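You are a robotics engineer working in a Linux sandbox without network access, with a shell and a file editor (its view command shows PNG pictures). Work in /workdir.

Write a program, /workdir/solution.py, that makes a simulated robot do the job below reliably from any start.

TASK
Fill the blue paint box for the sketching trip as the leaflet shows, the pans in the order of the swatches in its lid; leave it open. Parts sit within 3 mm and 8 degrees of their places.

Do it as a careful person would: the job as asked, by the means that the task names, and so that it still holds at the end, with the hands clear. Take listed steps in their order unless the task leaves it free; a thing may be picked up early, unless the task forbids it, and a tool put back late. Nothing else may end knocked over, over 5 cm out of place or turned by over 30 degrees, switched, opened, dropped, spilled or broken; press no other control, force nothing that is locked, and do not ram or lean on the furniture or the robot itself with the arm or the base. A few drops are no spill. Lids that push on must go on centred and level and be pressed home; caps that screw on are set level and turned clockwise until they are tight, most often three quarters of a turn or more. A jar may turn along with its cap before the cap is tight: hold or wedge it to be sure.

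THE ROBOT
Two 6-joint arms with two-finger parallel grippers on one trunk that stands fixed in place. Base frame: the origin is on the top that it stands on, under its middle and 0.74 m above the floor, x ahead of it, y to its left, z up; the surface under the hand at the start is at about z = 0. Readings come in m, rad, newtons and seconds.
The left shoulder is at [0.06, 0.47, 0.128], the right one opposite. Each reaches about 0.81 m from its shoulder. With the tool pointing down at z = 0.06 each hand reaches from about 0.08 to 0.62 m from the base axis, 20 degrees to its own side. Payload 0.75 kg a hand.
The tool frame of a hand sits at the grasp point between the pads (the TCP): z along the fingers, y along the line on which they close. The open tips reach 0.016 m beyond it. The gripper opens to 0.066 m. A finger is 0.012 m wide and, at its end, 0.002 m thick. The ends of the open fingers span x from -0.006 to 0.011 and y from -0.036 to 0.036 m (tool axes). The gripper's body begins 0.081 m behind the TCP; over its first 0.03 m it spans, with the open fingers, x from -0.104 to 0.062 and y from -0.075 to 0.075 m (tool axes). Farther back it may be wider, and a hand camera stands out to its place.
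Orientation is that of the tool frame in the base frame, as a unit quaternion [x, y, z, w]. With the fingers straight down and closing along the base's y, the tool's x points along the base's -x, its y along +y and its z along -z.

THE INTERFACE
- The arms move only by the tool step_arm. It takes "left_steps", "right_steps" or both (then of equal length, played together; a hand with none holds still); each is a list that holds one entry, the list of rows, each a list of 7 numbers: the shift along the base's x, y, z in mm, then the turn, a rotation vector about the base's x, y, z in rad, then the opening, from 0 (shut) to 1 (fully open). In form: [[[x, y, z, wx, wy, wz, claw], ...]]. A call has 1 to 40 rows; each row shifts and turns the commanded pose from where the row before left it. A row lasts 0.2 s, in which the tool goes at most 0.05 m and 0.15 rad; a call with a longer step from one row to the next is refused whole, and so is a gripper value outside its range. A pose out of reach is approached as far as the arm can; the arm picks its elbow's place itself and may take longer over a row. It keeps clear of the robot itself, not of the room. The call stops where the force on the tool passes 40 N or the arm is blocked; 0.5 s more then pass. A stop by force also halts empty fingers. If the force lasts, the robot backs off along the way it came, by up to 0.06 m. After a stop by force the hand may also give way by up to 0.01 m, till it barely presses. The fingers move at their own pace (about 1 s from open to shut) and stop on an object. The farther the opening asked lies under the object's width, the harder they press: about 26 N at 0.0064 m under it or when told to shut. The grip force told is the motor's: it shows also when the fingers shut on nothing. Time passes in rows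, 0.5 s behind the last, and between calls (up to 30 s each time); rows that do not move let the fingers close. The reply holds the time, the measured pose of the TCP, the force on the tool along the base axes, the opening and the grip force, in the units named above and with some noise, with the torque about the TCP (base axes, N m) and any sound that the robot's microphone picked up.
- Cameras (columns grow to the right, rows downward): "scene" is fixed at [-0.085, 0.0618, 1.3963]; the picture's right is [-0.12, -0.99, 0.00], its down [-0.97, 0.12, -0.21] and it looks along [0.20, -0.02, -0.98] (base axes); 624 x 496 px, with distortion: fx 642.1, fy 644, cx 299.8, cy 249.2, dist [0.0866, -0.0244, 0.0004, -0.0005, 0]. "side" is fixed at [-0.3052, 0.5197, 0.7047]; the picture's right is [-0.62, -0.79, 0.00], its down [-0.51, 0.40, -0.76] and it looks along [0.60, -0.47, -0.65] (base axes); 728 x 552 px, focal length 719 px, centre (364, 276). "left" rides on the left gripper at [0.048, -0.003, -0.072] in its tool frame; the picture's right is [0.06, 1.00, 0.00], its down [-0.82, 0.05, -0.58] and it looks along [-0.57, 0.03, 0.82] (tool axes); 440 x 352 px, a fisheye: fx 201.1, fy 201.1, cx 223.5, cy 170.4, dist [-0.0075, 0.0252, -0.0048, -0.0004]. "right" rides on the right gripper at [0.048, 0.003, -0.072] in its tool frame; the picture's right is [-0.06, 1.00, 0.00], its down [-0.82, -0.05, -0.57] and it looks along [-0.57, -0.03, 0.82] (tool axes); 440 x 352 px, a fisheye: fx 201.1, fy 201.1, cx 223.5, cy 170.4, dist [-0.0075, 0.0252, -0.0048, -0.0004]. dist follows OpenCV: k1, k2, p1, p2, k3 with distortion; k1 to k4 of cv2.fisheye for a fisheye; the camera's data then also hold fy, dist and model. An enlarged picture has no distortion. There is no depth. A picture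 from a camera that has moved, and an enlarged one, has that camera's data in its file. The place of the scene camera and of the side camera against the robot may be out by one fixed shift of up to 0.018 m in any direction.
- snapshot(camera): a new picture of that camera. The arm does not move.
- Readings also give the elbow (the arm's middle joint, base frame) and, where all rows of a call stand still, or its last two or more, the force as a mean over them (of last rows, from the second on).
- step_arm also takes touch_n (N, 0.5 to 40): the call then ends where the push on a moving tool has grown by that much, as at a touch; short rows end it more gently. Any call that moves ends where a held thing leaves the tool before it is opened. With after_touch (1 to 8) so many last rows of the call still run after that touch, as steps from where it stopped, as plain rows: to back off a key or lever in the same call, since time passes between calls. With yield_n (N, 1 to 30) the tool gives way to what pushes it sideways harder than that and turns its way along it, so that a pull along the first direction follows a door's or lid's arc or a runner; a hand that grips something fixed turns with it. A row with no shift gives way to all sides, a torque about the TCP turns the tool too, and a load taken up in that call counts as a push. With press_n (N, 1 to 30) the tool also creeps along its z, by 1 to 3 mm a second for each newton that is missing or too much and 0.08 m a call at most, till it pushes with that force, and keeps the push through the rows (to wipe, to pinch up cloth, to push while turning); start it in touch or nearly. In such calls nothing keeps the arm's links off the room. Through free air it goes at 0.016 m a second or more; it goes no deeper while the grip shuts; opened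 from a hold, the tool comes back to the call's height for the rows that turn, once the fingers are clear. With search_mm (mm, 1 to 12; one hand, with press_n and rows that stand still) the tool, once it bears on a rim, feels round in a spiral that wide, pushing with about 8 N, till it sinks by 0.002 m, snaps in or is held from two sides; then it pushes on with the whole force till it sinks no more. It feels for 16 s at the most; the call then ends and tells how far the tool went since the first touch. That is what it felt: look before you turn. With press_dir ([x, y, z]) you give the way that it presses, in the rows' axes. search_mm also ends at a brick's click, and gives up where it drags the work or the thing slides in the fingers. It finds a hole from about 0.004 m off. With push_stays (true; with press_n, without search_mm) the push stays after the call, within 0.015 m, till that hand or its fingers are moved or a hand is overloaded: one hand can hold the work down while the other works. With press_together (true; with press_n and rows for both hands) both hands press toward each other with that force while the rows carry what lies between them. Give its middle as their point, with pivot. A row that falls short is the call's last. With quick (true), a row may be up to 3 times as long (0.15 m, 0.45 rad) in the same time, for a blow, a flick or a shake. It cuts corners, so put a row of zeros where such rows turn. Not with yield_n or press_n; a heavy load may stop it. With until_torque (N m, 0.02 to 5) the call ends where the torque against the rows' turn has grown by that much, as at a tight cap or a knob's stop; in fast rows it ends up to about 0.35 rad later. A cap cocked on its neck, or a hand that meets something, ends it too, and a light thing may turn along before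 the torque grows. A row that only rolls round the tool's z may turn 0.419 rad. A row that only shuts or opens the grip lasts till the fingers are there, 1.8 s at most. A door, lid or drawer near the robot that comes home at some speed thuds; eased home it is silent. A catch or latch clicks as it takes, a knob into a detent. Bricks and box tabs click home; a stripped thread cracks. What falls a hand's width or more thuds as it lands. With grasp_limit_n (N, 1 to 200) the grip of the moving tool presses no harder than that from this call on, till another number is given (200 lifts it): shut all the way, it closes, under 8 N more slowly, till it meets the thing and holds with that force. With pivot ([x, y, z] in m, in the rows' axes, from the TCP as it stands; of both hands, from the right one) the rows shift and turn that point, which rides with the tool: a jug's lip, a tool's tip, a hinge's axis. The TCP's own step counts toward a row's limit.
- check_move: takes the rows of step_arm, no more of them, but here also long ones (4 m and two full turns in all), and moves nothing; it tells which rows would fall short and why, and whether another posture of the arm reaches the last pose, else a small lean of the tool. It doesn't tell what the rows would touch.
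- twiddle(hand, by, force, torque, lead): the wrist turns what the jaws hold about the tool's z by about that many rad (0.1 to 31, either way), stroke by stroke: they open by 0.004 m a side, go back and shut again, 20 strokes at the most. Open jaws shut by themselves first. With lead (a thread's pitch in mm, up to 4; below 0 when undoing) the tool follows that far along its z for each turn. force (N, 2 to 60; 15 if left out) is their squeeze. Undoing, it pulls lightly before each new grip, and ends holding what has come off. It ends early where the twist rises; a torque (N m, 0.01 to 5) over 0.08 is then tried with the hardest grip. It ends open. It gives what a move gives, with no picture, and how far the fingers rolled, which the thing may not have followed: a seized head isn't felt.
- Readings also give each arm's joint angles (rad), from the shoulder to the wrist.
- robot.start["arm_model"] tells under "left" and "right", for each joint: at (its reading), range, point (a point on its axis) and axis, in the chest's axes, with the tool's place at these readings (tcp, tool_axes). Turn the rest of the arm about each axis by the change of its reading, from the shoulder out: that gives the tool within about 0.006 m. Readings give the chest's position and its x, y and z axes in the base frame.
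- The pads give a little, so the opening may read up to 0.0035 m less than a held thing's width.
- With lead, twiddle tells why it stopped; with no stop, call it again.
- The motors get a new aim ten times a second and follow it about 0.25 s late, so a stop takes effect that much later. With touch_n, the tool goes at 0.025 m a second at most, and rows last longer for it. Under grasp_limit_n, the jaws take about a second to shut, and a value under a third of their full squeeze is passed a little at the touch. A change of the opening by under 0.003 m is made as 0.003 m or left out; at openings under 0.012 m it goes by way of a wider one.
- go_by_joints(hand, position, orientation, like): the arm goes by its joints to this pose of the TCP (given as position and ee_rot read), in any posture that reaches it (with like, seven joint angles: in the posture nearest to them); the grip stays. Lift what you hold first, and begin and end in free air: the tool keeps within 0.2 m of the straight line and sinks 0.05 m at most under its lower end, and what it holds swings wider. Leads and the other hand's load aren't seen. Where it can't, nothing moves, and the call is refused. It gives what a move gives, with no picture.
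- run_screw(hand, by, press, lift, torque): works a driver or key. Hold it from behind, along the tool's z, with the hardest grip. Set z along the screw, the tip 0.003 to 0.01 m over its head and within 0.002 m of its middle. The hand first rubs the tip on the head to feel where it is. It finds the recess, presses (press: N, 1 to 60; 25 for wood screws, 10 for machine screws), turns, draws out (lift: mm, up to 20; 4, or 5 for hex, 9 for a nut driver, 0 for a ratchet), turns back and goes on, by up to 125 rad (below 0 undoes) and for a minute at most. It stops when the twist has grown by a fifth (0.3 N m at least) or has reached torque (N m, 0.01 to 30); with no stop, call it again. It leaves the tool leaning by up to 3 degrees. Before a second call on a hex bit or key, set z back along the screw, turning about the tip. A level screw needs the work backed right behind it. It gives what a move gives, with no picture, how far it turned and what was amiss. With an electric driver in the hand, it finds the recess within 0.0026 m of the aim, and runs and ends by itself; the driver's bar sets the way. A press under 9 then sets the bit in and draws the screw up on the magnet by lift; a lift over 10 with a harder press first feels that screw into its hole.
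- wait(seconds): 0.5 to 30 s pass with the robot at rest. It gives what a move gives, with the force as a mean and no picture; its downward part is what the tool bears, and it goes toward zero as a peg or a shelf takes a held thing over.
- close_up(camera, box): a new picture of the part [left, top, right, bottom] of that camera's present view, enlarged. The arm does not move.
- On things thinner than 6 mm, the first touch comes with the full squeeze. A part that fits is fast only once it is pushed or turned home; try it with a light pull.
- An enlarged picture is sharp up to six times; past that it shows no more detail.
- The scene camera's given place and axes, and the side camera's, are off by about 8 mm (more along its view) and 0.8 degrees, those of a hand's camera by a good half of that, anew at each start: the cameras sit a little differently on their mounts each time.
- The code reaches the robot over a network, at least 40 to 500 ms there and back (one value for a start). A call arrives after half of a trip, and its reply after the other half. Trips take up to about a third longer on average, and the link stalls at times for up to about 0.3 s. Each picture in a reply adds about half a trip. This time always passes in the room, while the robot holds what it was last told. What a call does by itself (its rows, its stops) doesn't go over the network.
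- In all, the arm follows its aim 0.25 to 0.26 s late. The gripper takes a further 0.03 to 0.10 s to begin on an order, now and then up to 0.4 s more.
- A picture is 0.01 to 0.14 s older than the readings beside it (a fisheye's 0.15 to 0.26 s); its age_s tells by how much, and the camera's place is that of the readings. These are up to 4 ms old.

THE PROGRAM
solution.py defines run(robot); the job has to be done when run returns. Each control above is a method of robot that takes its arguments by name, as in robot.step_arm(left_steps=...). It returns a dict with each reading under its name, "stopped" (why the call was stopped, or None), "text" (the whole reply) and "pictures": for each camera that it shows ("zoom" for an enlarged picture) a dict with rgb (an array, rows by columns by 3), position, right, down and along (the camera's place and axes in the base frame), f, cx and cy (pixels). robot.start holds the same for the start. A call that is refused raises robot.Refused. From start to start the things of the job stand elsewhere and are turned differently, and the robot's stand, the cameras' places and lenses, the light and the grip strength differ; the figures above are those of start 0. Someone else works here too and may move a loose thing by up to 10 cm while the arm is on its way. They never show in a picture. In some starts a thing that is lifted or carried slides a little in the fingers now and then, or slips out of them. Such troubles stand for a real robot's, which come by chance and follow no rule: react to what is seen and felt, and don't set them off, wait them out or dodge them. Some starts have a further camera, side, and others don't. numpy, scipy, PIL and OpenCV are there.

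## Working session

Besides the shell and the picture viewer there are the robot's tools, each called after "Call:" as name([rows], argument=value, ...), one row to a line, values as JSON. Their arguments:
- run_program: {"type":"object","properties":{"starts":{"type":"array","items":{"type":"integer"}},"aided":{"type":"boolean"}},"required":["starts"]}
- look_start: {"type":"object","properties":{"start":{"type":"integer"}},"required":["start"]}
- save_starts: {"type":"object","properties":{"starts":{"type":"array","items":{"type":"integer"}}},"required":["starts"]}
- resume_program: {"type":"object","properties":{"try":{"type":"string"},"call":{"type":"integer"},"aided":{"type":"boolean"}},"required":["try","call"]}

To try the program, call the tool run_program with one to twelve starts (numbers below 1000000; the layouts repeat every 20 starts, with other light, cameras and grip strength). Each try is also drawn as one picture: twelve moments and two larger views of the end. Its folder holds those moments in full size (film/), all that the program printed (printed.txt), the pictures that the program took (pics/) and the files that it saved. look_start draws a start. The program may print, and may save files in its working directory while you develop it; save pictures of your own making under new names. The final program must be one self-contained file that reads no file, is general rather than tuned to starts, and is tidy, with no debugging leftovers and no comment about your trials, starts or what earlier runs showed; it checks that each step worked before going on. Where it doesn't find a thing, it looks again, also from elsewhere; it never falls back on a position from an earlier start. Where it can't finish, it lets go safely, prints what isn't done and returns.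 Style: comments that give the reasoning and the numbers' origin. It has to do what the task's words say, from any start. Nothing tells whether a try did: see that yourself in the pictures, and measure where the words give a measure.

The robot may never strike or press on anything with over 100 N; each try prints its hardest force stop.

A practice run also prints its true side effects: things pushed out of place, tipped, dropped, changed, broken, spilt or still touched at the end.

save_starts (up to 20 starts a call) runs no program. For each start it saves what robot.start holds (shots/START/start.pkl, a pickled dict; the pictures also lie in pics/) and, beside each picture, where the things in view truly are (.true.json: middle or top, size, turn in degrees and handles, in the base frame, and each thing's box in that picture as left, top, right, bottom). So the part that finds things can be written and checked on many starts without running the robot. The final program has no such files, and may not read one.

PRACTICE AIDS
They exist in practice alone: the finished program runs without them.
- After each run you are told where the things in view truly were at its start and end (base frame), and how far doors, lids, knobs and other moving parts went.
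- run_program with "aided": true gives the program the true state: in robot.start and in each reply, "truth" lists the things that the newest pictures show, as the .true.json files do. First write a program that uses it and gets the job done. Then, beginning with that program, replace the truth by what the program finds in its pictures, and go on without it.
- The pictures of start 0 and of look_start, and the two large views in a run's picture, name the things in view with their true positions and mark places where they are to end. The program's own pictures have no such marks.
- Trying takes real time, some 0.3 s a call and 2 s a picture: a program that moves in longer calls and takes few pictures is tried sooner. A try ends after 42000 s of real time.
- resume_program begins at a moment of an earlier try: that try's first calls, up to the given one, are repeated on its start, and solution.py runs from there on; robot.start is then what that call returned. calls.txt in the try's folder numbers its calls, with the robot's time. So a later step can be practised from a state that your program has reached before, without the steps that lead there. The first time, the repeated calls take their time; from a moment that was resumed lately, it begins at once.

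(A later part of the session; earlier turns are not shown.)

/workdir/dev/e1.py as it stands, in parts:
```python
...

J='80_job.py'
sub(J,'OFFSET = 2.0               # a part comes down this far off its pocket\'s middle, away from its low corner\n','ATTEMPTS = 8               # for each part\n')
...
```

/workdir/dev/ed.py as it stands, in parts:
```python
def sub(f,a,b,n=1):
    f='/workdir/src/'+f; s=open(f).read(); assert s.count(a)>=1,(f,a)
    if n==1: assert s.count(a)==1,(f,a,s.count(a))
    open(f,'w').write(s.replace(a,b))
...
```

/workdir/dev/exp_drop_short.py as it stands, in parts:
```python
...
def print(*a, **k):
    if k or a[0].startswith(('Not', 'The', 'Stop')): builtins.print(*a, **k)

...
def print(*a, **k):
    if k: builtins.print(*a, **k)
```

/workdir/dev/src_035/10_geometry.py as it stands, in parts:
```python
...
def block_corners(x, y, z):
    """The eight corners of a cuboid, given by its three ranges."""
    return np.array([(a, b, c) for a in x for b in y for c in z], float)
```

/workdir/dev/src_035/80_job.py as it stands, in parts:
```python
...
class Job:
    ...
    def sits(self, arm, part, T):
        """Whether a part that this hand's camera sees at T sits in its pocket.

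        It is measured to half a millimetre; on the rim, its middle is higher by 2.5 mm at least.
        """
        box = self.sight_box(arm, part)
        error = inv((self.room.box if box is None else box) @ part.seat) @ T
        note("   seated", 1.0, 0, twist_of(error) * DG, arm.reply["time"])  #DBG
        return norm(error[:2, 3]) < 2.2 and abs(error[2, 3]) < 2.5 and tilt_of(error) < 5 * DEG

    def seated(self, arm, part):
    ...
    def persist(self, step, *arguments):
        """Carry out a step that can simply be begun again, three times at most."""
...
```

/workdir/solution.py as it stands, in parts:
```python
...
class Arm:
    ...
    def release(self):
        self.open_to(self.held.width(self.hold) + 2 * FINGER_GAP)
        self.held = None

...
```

```bash
cd /workdir && sed -n 80,400p src/20_views.py; cat src/50_parts.py
```

```text
    return np.stack([centre + out * diameter / 2, np.cross(UP, out), out], 1)


def block_creases(size, top, radius, inset):
    """Samples along the edges of a rounded cuboid's core: point, direction and the normals of both faces."""
    core, rows = np.array(size) / 2 - radius, []
    for axis in np.flatnonzero(core > inset):
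        along, a, b = np.roll(np.eye(3), -axis, 0)
        for s in np.linspace(-1, 1, int(2 * core[axis])) * (core[axis] - inset):
            rows += [[UP * (top - size[2] / 2) + s * along + (i * a + j * b) * core, along, i * a, j * b]
                     for i in (-1, 1) for j in (-1, 1)]
    return np.array(rows)


def outline(creases, radius, eye):
    """The edge samples of those creases, rounded with this radius, that bound the body as seen from eye."""
    point, along, a, b = np.moveaxis(creases, 1, 0)
    out = unit(np.cross(along, point - eye))
    out *= np.sign((out * (a + b)).sum(1))[:, None]
    return np.stack([point + radius * out, along, out], 1)[((out * a).sum(1) > 0) & ((out * b).sum(1) > 0)]


def shifted(edges, shift):
    return edges + np.outer((1, 0, 0), shift)


def inward(edges):
    """The same edges with their bright side inside."""
    return edges * np.array([1, 1, -1])[:, None]


def find_edges(view, image, T, edges, reach, innermost=False):
    """Look across each predicted edge for the nearest, or the innermost, clear rise of `image`.

    `image` is scaled so that a rise of 1 is a clear edge; in one with three channels,
    any change of colour counts as a rise. Gives the samples that found an edge, the
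    pixels found, the directions across, the weights, and how many samples were in sight.
    """
    point = apply(T, edges[:, 0])
    pixel = view.project(point)
    along = unit(view.project(point + 0.3 * edges[:, 1] @ T[:3, :3].T) - pixel)
    across = along[:, ::-1] * (1, -1)
    side = ((view.project(point + 0.3 * edges[:, 2] @ T[:3, :3].T) - pixel) * across).sum(1)
    across *= np.sign(side)[:, None]
    steps = np.arange(-reach - 1.5, reach + 1.51, 0.5)
    path = pixel[:, None] + across[:, None] * steps[:, None]
    profile = np.mean([cv2.remap(image, (path + d * along[:, None]).astype(np.float32), None, cv2.INTER_LINEAR)
                       for d in (-1.5, 0, 1.5)], 0)
    seen = view.sees(path)
    rise = profile[:, 4:] - profile[:, :-4]
    if rise.ndim == 3:
        rise = norm(rise)
    before, here, after = rise[:, :-2], rise[:, 1:-1], rise[:, 2:]
    steps = steps[3:-3]
    peak = (here >= before) & (here > after) & seen[:, :-6] & seen[:, 6:]
    # All clear edges count alike, so that the nearest one wins, not the strongest.
    strength = np.minimum(here, 1.0) * peak
    if innermost:
        strength *= np.cumsum(strength == 1, 1) - (strength == 1) == 0
        i, k = np.arange(len(edges)), np.argmax(strength, 1)
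    else:
        i, k = np.arange(len(edges)), np.argmax(strength * np.exp(-(steps / reach) ** 2), 1)
    a, b, c = before[i, k], here[i, k], after[i, k]
    offset = steps[k] + 0.25 * (a - c) / np.minimum(a - 2 * b + c, -1e-9)
    ok = strength[i, k] > 0.2
    found = pixel + across * offset[:, None]
    return edges[ok, 0], found[ok], across[ok], strength[i, k][ok], view.sees(pixel).sum()


class Fit:
    """A fitted pose, with the share and the number of the edge samples in sight that agree with it.

    Its merit ranks it among other fits: faint edges count less, and missing ones against it.
    """

    def __init__(self, T, share=0.0, count=0, merit=0.0):
        self.pose, self.share, self.count, self.merit = T, share, count, merit


def best_fit(fits):
    return max(fits, key=lambda fit: fit.merit)


def fit_edges(view, image, edges, start, prior, spread, reaches, innermost=False):
    """Move a pose from `start` till the shape's edges lie on those in the picture.

    edges: the samples, or a function that gives them for the camera's place in the shape's frame.
    prior, spread: the expected pose and its six standard deviations in its own axes.
    reaches: the search width in pixels for each round, from wide to narrow.
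    """
    spread = np.asarray(spread, float)
    x = twist_of(inv(prior) @ start)
    nudges = np.diag([0.02] * 3 + [2e-4] * 3)

    def pose_at(v):
        return prior @ pose(v[:3], v[3:])

    for reach in reaches:
        T = pose_at(x)
        samples = edges(apply(inv(T), view.camera[:3, 3])) if callable(edges) else edges
        points, found, across, weight, in_sight = find_edges(view, image, T, samples, reach, innermost)
        if len(weight) < 8:
            return Fit(start)

        def misses(v):
            return ((view.project(apply(pose_at(v), points)) - found) * across).sum(1)

        miss = misses(x)
        slope = np.stack([(misses(x + d) - miss) / d.sum() for d in nudges], 1)
        step = np.zeros(6)
        # Reweighted least squares with a shrinking tolerance. Neighbouring samples err
        # together, so each counts as no better than a third of the search width.
        for tolerance in np.array([1, 0.7, 0.5, 0.35, 0.35, 0.35]) * reach:
            w = weight / (1 + ((miss + slope @ step) / tolerance) ** 2) ** 2 / (reach / 3) ** 2
            step = -np.linalg.solve((slope.T * w) @ slope + np.diag(spread**-2), (slope.T * w) @ miss + x / spread**2)
        x = x + step
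    agree = np.abs(misses(x)) < max(0.8, 0.3 * reaches[-1])
    share = agree.sum() / max(1, in_sight)
    return Fit(pose_at(x), share, agree.sum(), share * weight[agree].sum())


def best_start(view, image, edges, poses):
    """Of many poses, the one at which the picture rises most across the edges, within 0.6 mm of them."""
    sides = [view.project([apply(T, edges[:, 0] + step * edges[:, 2]) for T in poses]) for step in (-0.6, 0.6)]
    inner, outer = (cv2.remap(image, pixels.astype(np.float32), None, cv2.INTER_LINEAR) for pixels in sides)
    rise = norm(outer - inner) if image.ndim == 3 else outer - inner
    return poses[np.argmax((np.clip(rise, 0, 2) * view.sees(np.array(sides)).all(0)).sum(1))]


def paleness(view):
    """The weakest colour channel: high on white, low on paint and in shade.

    A unit is 6 % of the brightest thing nearby, so light and exposure drop out.
    """
    pale = cv2.GaussianBlur(view.rgb, (0, 0), 0.7).min(2)
    return pale / cv2.GaussianBlur(cv2.dilate(pale, np.ones((41, 41))) + 20, (0, 0), 15) / 0.06


def colourfulness(view):
    """All three channels, with a change of 8 % as the unit."""
    return np.log(cv2.GaussianBlur(view.rgb, (0, 0), 1.2) + 20) / 0.08


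def best_match(layers, templates, angles):
    """Slide and turn templates over feature layers; the best summed response and its angle per pixel."""
    size = templates[0].shape[0]
    best = np.full(layers[0].shape, -np.inf, np.float32)
    best_angle = np.zeros(layers[0].shape, np.float32)
    for angle in angles:
        turn = cv2.getRotationMatrix2D(((size - 1) / 2,) * 2, -angle / DEG, 1)
        score = sum(cv2.filter2D(layer.astype(np.float32), -1, cv2.warpAffine(template, turn, (size, size)),
                                 borderType=cv2.BORDER_CONSTANT) for layer, template in zip(layers, templates))
        best_angle[score > best] = angle
        best = np.maximum(best, score)
    return best, best_angle


def mean_of(mask):
    """The template that takes the mean over a mask."""
    return mask / mask.sum()
# ---------------------------------------------------------------------------
# The parts. A part's frame lies in the middle of its underside and has the
# box's axes once the part is in its place. Sizes and colours were measured in
# enlarged pictures.
# ---------------------------------------------------------------------------

WOOD = np.array([185.0, 142.0, 97.0])       # the table; pictures are balanced so that it has this colour
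PATCH = block_corners(np.linspace(-4, 4, 5), np.linspace(-6, 6, 7), (0,))


def wood_colour(rgb):
    """The table's colour among these pixels."""
    r, g, b = rgb.reshape(-1, 3).T + 1.0
    woody = (g / r > 0.6) & (g / r < 0.92) & (b / g > 0.45) & (b / g < 0.9) & (r > 50)
    return np.median(rgb.reshape(-1, 3)[woody], 0) if woody.sum() > 300 else WOOD


def colour_at(view, points):
    """The balanced colour of a patch; black if none of it is in sight."""
    colours = view.colours(points)
    return np.median(colours, 0) * WOOD / wood_colour(view.rgb) if len(colours) else np.zeros(3)


def tint(rgb):
    """Two numbers for hue and saturation, and a small one for brightness, which shade changes."""
    r, g, b = np.moveaxis(np.asarray(rgb, np.float32), -1, 0)
    total = r + g + b + 40
    return np.stack([(r - 2 * g + b) / total, (r - b) / total, 0.15 * np.log(total)], -1)


def likeness(rgb, colour):
    """1 where the picture has this colour, falling to 0 where it is as far from it as the table."""
    return np.clip(1 - norm(tint(rgb) - tint(colour)) / norm(tint(WOOD) - tint(colour)), 0, 1)


def paint_mismatch(seen, swatch):
    """How unlike a swatch a paint looks. Paint is glossy, which adds up to 15 % of white light."""
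    light = (np.asarray(swatch) / 255) ** 2.2 + np.linspace(0, 0.15, 7)[:, None] * (1, 1, 1.15)
    return norm(tint(np.minimum(255 * light ** (1 / 2.2), 265)) - tint(seen)).min()


class Shape:
    """A kind of part: how it is found, measured, gripped and put in. By default a cuboid of one colour."""

    name, size, colour = "", None, None
    long = False            # held near one end, and too thin for the hand's camera to tell its height
    period = np.pi          # it looks the same when turned by this
    rest_height = 0.0       # of its underside, where it lies ready
    pocket_size, depth = None, 6.0
    tip_height = 7.5        # of the fingertips on it: 1.5 mm above the insert once it is in
    # Its way in. Each side is lower than the opposite one by `fall`, which still leaves it room in the
    # pocket. It comes down off the middle by `offset`, three times the arm's usual error, till its
    # low corner is `dip` deep; it slides, is pressed `sink` deeper, and keeps `last_tilt` of its tilt.
    fall, offset, dip, sink, last_tilt = 3.2, 2.3, 3.2, 3.0, 0.0
    force = 12.0            # N
    best_lean = 3 * DEG     # of the hand that takes it
    least_score = 0.4       # for a find from above
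    least_share = 0.8       # of its edges that a close view must show, lest something else is taken for it
    cell = 1.6              # mm per pixel of the top view in which it is sought
    innermost = True        # it has no edges inside its outline

    def distance(self, x, y):
        """Distance from the outline as seen from above, below zero inside."""
        return np.maximum(abs(x) - self.size[0] / 2, abs(y) - self.size[1] / 2)

    def corners(self, margin=0.0):
        x, y, z = self.size
        return block_corners((-x / 2 - margin, x / 2 + margin), (-y / 2 - margin, y / 2 + margin), (0, z))

    def foot(self):
        """Points round its underside."""
        return self.corners()[::2]

    def width(self, hold):
        """Its size between the fingers, where the tool has this pose in its frame."""
        return self.size[np.argmax(abs(hold[:2, 1]))]

    def pocket_edges(self):
        """Its empty pocket, which is darker than the insert's top."""
        return rect_edges(np.zeros(3), self.pocket_size)

    def pattern(self, rgb, x, y):
        """Feature layers of a top view, and their templates."""
        d = self.distance(x, y)
        return [likeness(rgb, self.colour)], [mean_of(d < -1) - mean_of((d > 2) & (d < 9))]

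    def image(self, view):
        """What rises at its outline. Green against red and blue is the same on wood, white and black."""
        own = tint(self.colour)[0]
        return -np.sign(own) * tint(cv2.GaussianBlur(view.rgb, (0, 0), 1.4))[..., 0] / 0.025

    def edges(self, eye, size):
        """Its outline as seen from eye, when the fingers have squeezed it to this size."""
        return outline(block_creases(size, size[2], 1.9, 1.0), 1.9, eye)

    def measure(self, view, guess, spread, size=None, sunk=-np.inf, finest=3):
        """Its pose in a close view, up to twice the spread from the guess. What lies below `sunk` is hidden."""
        image = self.image(view)
        eye = apply(inv(guess), view.camera[:3, 3])
        spread = np.array(spread) * ([1] * 5 + [1 if self.period else 0.01])

        def edges(eye):
            samples = self.edges(eye, size or self.size)
            return samples[samples[:, 0, 2] > sunk]

        def fit(start, reach, innermost=False):
            reaches = np.geomspace(max(reach * view.focal[0] / norm(eye), 5), finest + 1, 5)
            return fit_edges(view, image, edges, start, guess, spread, [*reaches, finest], innermost)

        shifts = block_corners(*(np.arange(-2 * s, 2 * s + 0.1) for s in spread[:2]), spread[2] * np.arange(-1, 2))
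        fits = [fit(guess, 2)] + [fit(guess, 6, True)] * self.innermost
        for yaw in (-0.04, 0, 0.04) if self.long else (0,):
            poses = [guess @ flat(*shift, yaw) for shift in shifts]
            fits.append(fit(best_start(view, image, edges(eye), poses), 1.2))
        return best_fit(fits)

    def lies_at(self, view, seat):
        """Whether a view from far above shows it at this seat, within the pocket's play and a pixel or two."""
        fit = self.measure(view, seat, [4, 4, 0.3, 0.003, 0.003, 0.05], sunk=self.depth, finest=5)
        note("   in place", self.name, round(fit.share, 2), twist_of(inv(seat) @ fit.pose) * DG)  #DBG
        return fit.share > 0.6 and abs(apply(inv(seat), fit.pose[:3, 3])[:2]).max() < 1.8

    def grips(self):
        """Where the fingers may close on it (x, y), the tool's yaw, and how much that counts against it.

        The box has room for fingers at its short sides; at the long ones, the next part is in their way.
        Off the middle, they can still take it where it lies close to something.
        """
        x, y = np.array(self.size[:2]) / 2 - 5.5
        return [grip for off in (0, -1, 1) for yaw in (0, np.pi)
                for grip in ((off * x, 0, yaw, 0.9 * abs(off)), (0, off * y, yaw + np.pi / 2, 0.5 + 0.9 * abs(off)))]

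    def alike(self):
        """The turns after which it fits its pocket all the same."""
        return [0.0, np.pi]

    def low_corners(self):
        """Which corner may lead the way into the pocket."""
        return [(-1, 1), (-1, -1), (1, 1), (1, -1)]

    def on_white(self, colour):
        """The shape to look for where it lies on the box, given the colour that it had on the table."""
        return self

    def laid_down(self, hold):
        """The shape that it shows once it is set down from this hold, and the tool's pose in that one's frame."""
        return self, hold


class Patch(Shape):
    """A part's coloured top alone, since a light rim doesn't show on the box."""

    least_score, cell = 0.25, 0.8

    def __init__(self, shape, colour):
        self.size, self.period, self.distance, self.colour = shape.size, shape.period, shape.distance, colour


class Pan(Shape):
    name, size, cell = "pan", (19.0, 30.0, 12.0), 0.8
    pocket_size, depth, tip_height, force = (20.0, 31.0), 5.0, 6.3, 20.0
    fall, dip = 2.2, 2.3
    paint = block_creases((17.25, 28.05, 0.6), 12.0, 0.0, 2.0)

    def pattern(self, rgb, x, y):
        # Whatever the paint, a thin white rim runs round it.
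        pale = np.log(rgb.min(2) + 30)
        ridge = np.minimum(cv2.morphologyEx(pale, cv2.MORPH_TOPHAT, np.ones((5, 5))), 0.3) / 0.3
        d = self.distance(x, y) + 0.5
        return [ridge], [mean_of(abs(d) < 0.6) - mean_of((abs(d) > 2) & (abs(d) < 5))]

    def image(self, view):
        return np.log(cv2.GaussianBlur(view.rgb, (0, 0), 1.2).min(2) + 30) / 0.06

    def edges(self, eye, size):
        # The paint's border shows against the rim, whatever lies behind the pan.
        return outline(self.paint, 0.0, eye)

    def on_white(self, colour):
        return Patch(self, colour)


class Tipped(Shape):
    """A pan that has fallen over, and is all white from above: on its face, or with its paint toward x or -x.

    It is taken with the hand leaning one way and set down with it leaning the other. That rolls it
    by 70 degrees, past the 58 at which it falls on to the next face.
    """

    name, cell, least_score, least_share = "tipped pan", 0.8, 0.7, 0.7
    force, best_lean = Pan.force, 28 * DEG

    def __init__(self, paint_side):
        self.paint_side = paint_side
        self.size = Pan.size[::-1] if paint_side else Pan.size
        self.tip_height = self.size[2] / 2 - 3

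    def pattern(self, rgb, x, y):
        # Even on the insert, its top is brighter than the shade round it.
        pale = cv2.GaussianBlur(rgb.min(2), (0, 0), 0.8) + 1
        bright = np.clip((pale / cv2.dilate(pale, np.ones((15, 15))) - 0.86) / 0.08, 0, 1)
        white = (pale > 0.72 * rgb.max(2)) & (pale > 1.3 * WOOD.min())
        d = self.distance(x, y)
        ends, sides = ((d > 0.8) & (d < 3) & (abs(along) < size / 2) for along, size in zip((x, y), self.size))
        return [bright * white], [mean_of(d < -1.5) - (mean_of(ends) + mean_of(sides)) / 2]

    def image(self, view):
        return -PAN.image(view)

    def edges(self, eye, size):
        # Its lowest 3 mm taper by 1.2 mm all round, which also tells its two sides apart.
        if not self.paint_side:
            return rect_edges(UP * 12, (16.6, 27.6), 2.5, 1.2)
        x, y = np.diag((self.paint_side, 1.0, 0))[:2]
        sides = [[edge + s * y, y, np.sign(edge @ x) * x]
                 for edge in (5 * x + 19 * UP, -6 * x + 17.8 * UP) for s in np.linspace(-11, 11, 20)]
        ends = [[s * x + end * min(15, 16.2 + 0.42 * s) * y + 16.8 * UP, x, end * y]
                for end in (-1, 1) for s in np.linspace(-5.6, 4.6, 16)]
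        return np.array(sides + ends)

    def rolls(self, hold):
        """Whether rolling it in this hold brings its paint nearer to the top."""
        return abs(hold[1, 1]) > 0.7 and hold[1, 1] * self.paint_side >= 0

    def grips(self):
        return [(x, y, yaw, drawback + (not self.rolls(tool_pose((x, y, 0), yaw))))
                for x, y, yaw, drawback in Shape.grips(self)]

    def laid_down(self, hold):
        if not self.rolls(hold):
            return self, hold
        T = tool_pose((0, 0, 0), lean=-42 * DEG)
        lowest = apply(T @ inv(hold), self.corners())[:, 2].min()
        return PAN if self.paint_side else TIPPED[1], moved(T, (5, 0, -lowest))       # it falls 5 mm off the tips


class Cup(Shape):
    name, size, colour, period, cell = "cup", (36.0, 36.0, 22.0), (125, 127, 125), 0.0, 0.8
    depth, tip_height, force, least_score = 11.0, 13.0, 8.0, 0.5
    fall, dip = 2.5, 2.8
    innermost = False
    rim = np.vstack([ring_edges(UP * 22, diameter, 60) for diameter in (36.0, 31.3)])

    def distance(self, x, y):
        return np.hypot(x, y) - self.size[0] / 2

    def foot(self):
        return ring_edges(np.zeros(3), self.size[0], 16)[:, 0]

    def pocket_edges(self):
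        return ring_edges(np.zeros(3), 37.2)

    def pattern(self, rgb, x, y):
        # A grey disc with a light rim.
        d = self.distance(x, y)
        pale = np.log(rgb.min(2) + 30)
        ridge = np.minimum(cv2.morphologyEx(pale, cv2.MORPH_TOPHAT, np.ones((7, 7))), 0.2) / 0.2
        return ([likeness(rgb, self.colour), ridge],
                [(mean_of(d < -1) - mean_of((d > 4) & (d < 12))) / 2,
                 (mean_of(abs(d + 1) < 0.8) - mean_of(abs(abs(d + 1) - 4) < 1.5)) / 2])

    def image(self, view):
        return colourfulness(view)

    def edges(self, eye, size):
        return self.rim

    def grips(self):
        return [(0, 0, yaw, 0) for yaw in np.arange(0, 360, 30) * DEG]

    def alike(self):
        return np.arange(0, 360, 30) * DEG

    def on_white(self, colour):
        return Patch(self, colour)


class Block(Shape):
    name, size, colour = "blotting block", (22.0, 40.0, 20.0), (232, 190, 50)
    pocket_size, depth, tip_height, force = (23.4, 41.4), 9.0, 11.0, 6.0
    least_score, least_share = 0.5, 0.7

    def edges(self, eye, size):
        # Seen at a slant, its sides are as pale as the table, so only its rounded top counts.
        top = block_creases((*size[:2], 3.8), size[2], 1.9, 1.0)
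        return outline(top, 1.9, eye)


class Eraser(Shape):
    name, size, colour = "eraser", (18.0, 36.0, 14.0), (235, 140, 125)
    pocket_size, least_score, least_share = (19.4, 37.4), 0.3, 0.75


class Pen(Shape):
    name, size, colour, long, period = "pen", (129.0, 9.5, 9.5), (42, 40, 38), True, 2 * np.pi
    pocket_size, depth, rest_height, force = (132.3, 11.6), 4.5, 10.3, 20.0
    tip_height = 2.0       # the fingers reach under its axis
    # It gives way in the fingers, so its far end is pressed onto the groove's floor. The fingers
    # don't fit into the groove, so the near end drops in when they open.
    fall, offset, dip, sink, last_tilt = 10.0, 4.0, 7.0, 0.0, 0.65
    mark_colour, mark_span, mark_borders = (230, 115, 30), (23.4, 28.4), (24.3, 27.1)
    innermost, least_share = False, 0.6

    def pattern(self, rgb, x, y):
        # A thin bar, with a mark of another colour that tells its ends apart.
        bar = self.distance(x, y) < -1.5
        mark = bar & (x > self.mark_span[0]) & (x < self.mark_span[1])
        body = bar & ~mark
        flanks = (abs(abs(y) - 11) < 3.5) & (abs(x) < self.size[0] / 2)
        beyond = (abs(abs(x) - self.size[0] / 2 - 7) < 5) & (abs(y) < 4)
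        return ([likeness(rgb, self.colour), likeness(rgb, self.mark_colour)],
                [0.85 * mean_of(body) - 0.7 * mean_of(flanks) - 0.15 * mean_of(beyond),
                 0.15 * (mean_of(mark) - mean_of(body))])

    def image(self, view):
        return colourfulness(view)

    def edges(self, eye, size):
        # Its sides, but for the end at the camera, where the black fingers are; the discs in which
        # its tapered ends finish; and the borders of its mark. All only where they face the camera.
        x, y = np.eye(3)[:2]
        radius = self.size[1] / 2
        eye = eye - UP * radius
        near = x * np.sign(eye[0])
        out = np.roll(ring_edges(np.zeros(3), 2.0, 48)[:, 0], 1, 1)
        facing = out @ unit(eye * (0, 1, 1))

        def ring(centre, r):
            return np.stack([centre + r * out, np.cross(x, out), np.broadcast_to(x, out.shape)], 1)

        sides = np.array([[s * near, x, k * y, k * y] for s in np.linspace(-58, 34, 20) for k in (-1, 1)])
        end = near * self.size[0] / 2
        edges = np.vstack([outline(sides, radius, eye), ring(end, 0.8 * radius)[abs(facing) > 0.45],
                           ring(-end, 0.8 * radius)[facing > 0.45],
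                           *[ring(s * x, radius)[facing > 0.45] for s in self.mark_borders]])
        edges[:, 0] += UP * radius
        return edges

    def lies_at(self, view, seat):
        # Its outline is lost in the groove's shade, so the colours along its top tell. It has 2 mm of
        # play at each end; caught on the groove's end, it lies 4 mm off or more.
        xs, shifts = np.arange(-58, 58, 0.25), np.arange(-12, 12, 0.25)
        pixels = view.project(apply(seat, block_corners(xs, (-2, 0, 2), self.size[2:]))).astype(np.float32)
        lines = cv2.remap(view.rgb, pixels.reshape(-1, 3, 2), None, cv2.INTER_LINEAR)
        red, _, blue = lines[:, np.argmin(lines.mean((0, 2)))].T       # the line with the least gloss
        marks = [np.digitize(xs - shift, self.mark_borders) == 1 for shift in shifts]
        matches = np.corrcoef(red - blue, marks)[0, 1:]
        dark = np.percentile(blue, 90) < 0.6 * np.percentile(view.rgb[..., 2], 90)
        note("   in place", self.name, round(matches.max(), 2), shifts[np.argmax(matches)], round(np.percentile(blue, 90) / np.percentile(view.rgb[..., 2], 90), 2))  #DBG
        return dark and matches.max() > 0.8 and abs(shifts[np.argmax(matches)]) < 2.7

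    def grips(self):
        # Its middle lies sunk in a rest 70 mm wide, so it is taken near an end, with the camera looking along it.
        return [(end * x, 0, np.pi * (end > 0), 0.1 * abs(x - 50)) for end in (1, -1) for x in (50, 57, 40, 30)]

    def alike(self):
        return [0.0]

    def low_corners(self):
        # Being round, it finds the middle of its groove by itself.
        return [(-1, 0), (1, 0)]


class Brush(Pen):
    name, colour = "brush", (45, 95, 62)
    mark_colour, mark_span, mark_borders = (165, 122, 38), (2.1, 65.0), (2.1,)


class Case(Shape):
    """The box with its open lid, as an obstacle."""

    size = (*np.ptp(BOX_OUTLINE, axis=1), BOX_TOP)
    place = pose((*np.mean(BOX_OUTLINE, 1), -BOX_TOP))       # in the box's frame


PAN, CUP, BLOCK, ERASER, PEN, BRUSH = SHAPES = Pan(), Cup(), Block(), Eraser(), Pen(), Brush()
TIPPED = Tipped(0), Tipped(1), Tipped(-1)


class Find:
    """Something on the table that looks like a part."""

    def __init__(self, shape, T, score=1.0, colour=None):
        self.shape, self.pose, self.score, self.colour = shape, T, score, colour

    def repeats(self, other, within):
        alike = self.shape is other.shape or (self.shape in TIPPED and other.shape in TIPPED)
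        return alike and norm(self.pose[:2, 3] - other.pose[:2, 3]) < within

    def distance(self, points):
        """How far points are from it, sideways or above."""
        x, y, z = apply(inv(self.pose), points).T
        return np.maximum(self.shape.distance(x, y), z - self.shape.size[2])


def spot(view, shapes, centre, radius, height=None):
    """Look for these shapes round a point, at the height where they lie ready or at the given one."""
    finds = []
    for shape in shapes:
        cell, z = shape.cell, height or shape.rest_height
        xs, ys = (np.arange(c - radius, c + radius, cell) for c in centre[:2])
        rgb, seen = view.from_above(xs, ys, z + shape.size[2])
        if not seen.any():
            continue
        rgb = rgb * (WOOD / wood_colour(rgb[seen][::7])).astype(np.float32)
        rgb[~seen] = WOOD
        span = np.hypot(*shape.size[:2])
        half = int((span / 2 + 14) / cell)
        x, y = np.meshgrid(*[np.arange(-half, half + 1) * cell] * 2)
        # From one angle to the next, the far corner moves by two cells.
        score, angle = best_match(*shape.pattern(rgb, x, y), np.arange(0, shape.period + 1e-6, 4 * cell / span))
        peaks = (score == cv2.dilate(score, np.ones((half, half)))) & (score > shape.least_score) & seen
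        for i, j in zip(*np.nonzero(peaks)):
            colour = np.median(rgb[max(i - 6, 0):i + 7, max(j - 6, 0):j + 7].reshape(-1, 3), 0)
            finds.append(Find(shape, flat(xs[j], ys[i], z, angle[i, j]), score[i, j], colour))
    return finds
```

```bash
cd /workdir/dev && cat > /tmp/e.py <<'EOF'
from ed import *
sub('10_geometry.py','"""The eight corners of a cuboid, given by its three ranges."""','"""All combinations of these coordinates: the corners of a cuboid, or a grid of points."""')
sub('80_job.py','''arm.reply["time"])  #DBG
                arm.release()
''','''arm.reply["time"])  #DBG
                self.persist(arm.release)
''')
EOF
PYTHONPATH=. python3 /tmp/e.py && cd .. && python3 build.py - && rm -r dev/src_035 && cp -r src dev/src_035 && python3 -c "import runpy; print(sorted(k for k in runpy.run_path('solution.py') if k=='run'))" && md5sum solution.py
```

```text
['run']
9566b42eb64c7aa8afdbaa0edcf7a443  solution.py
```

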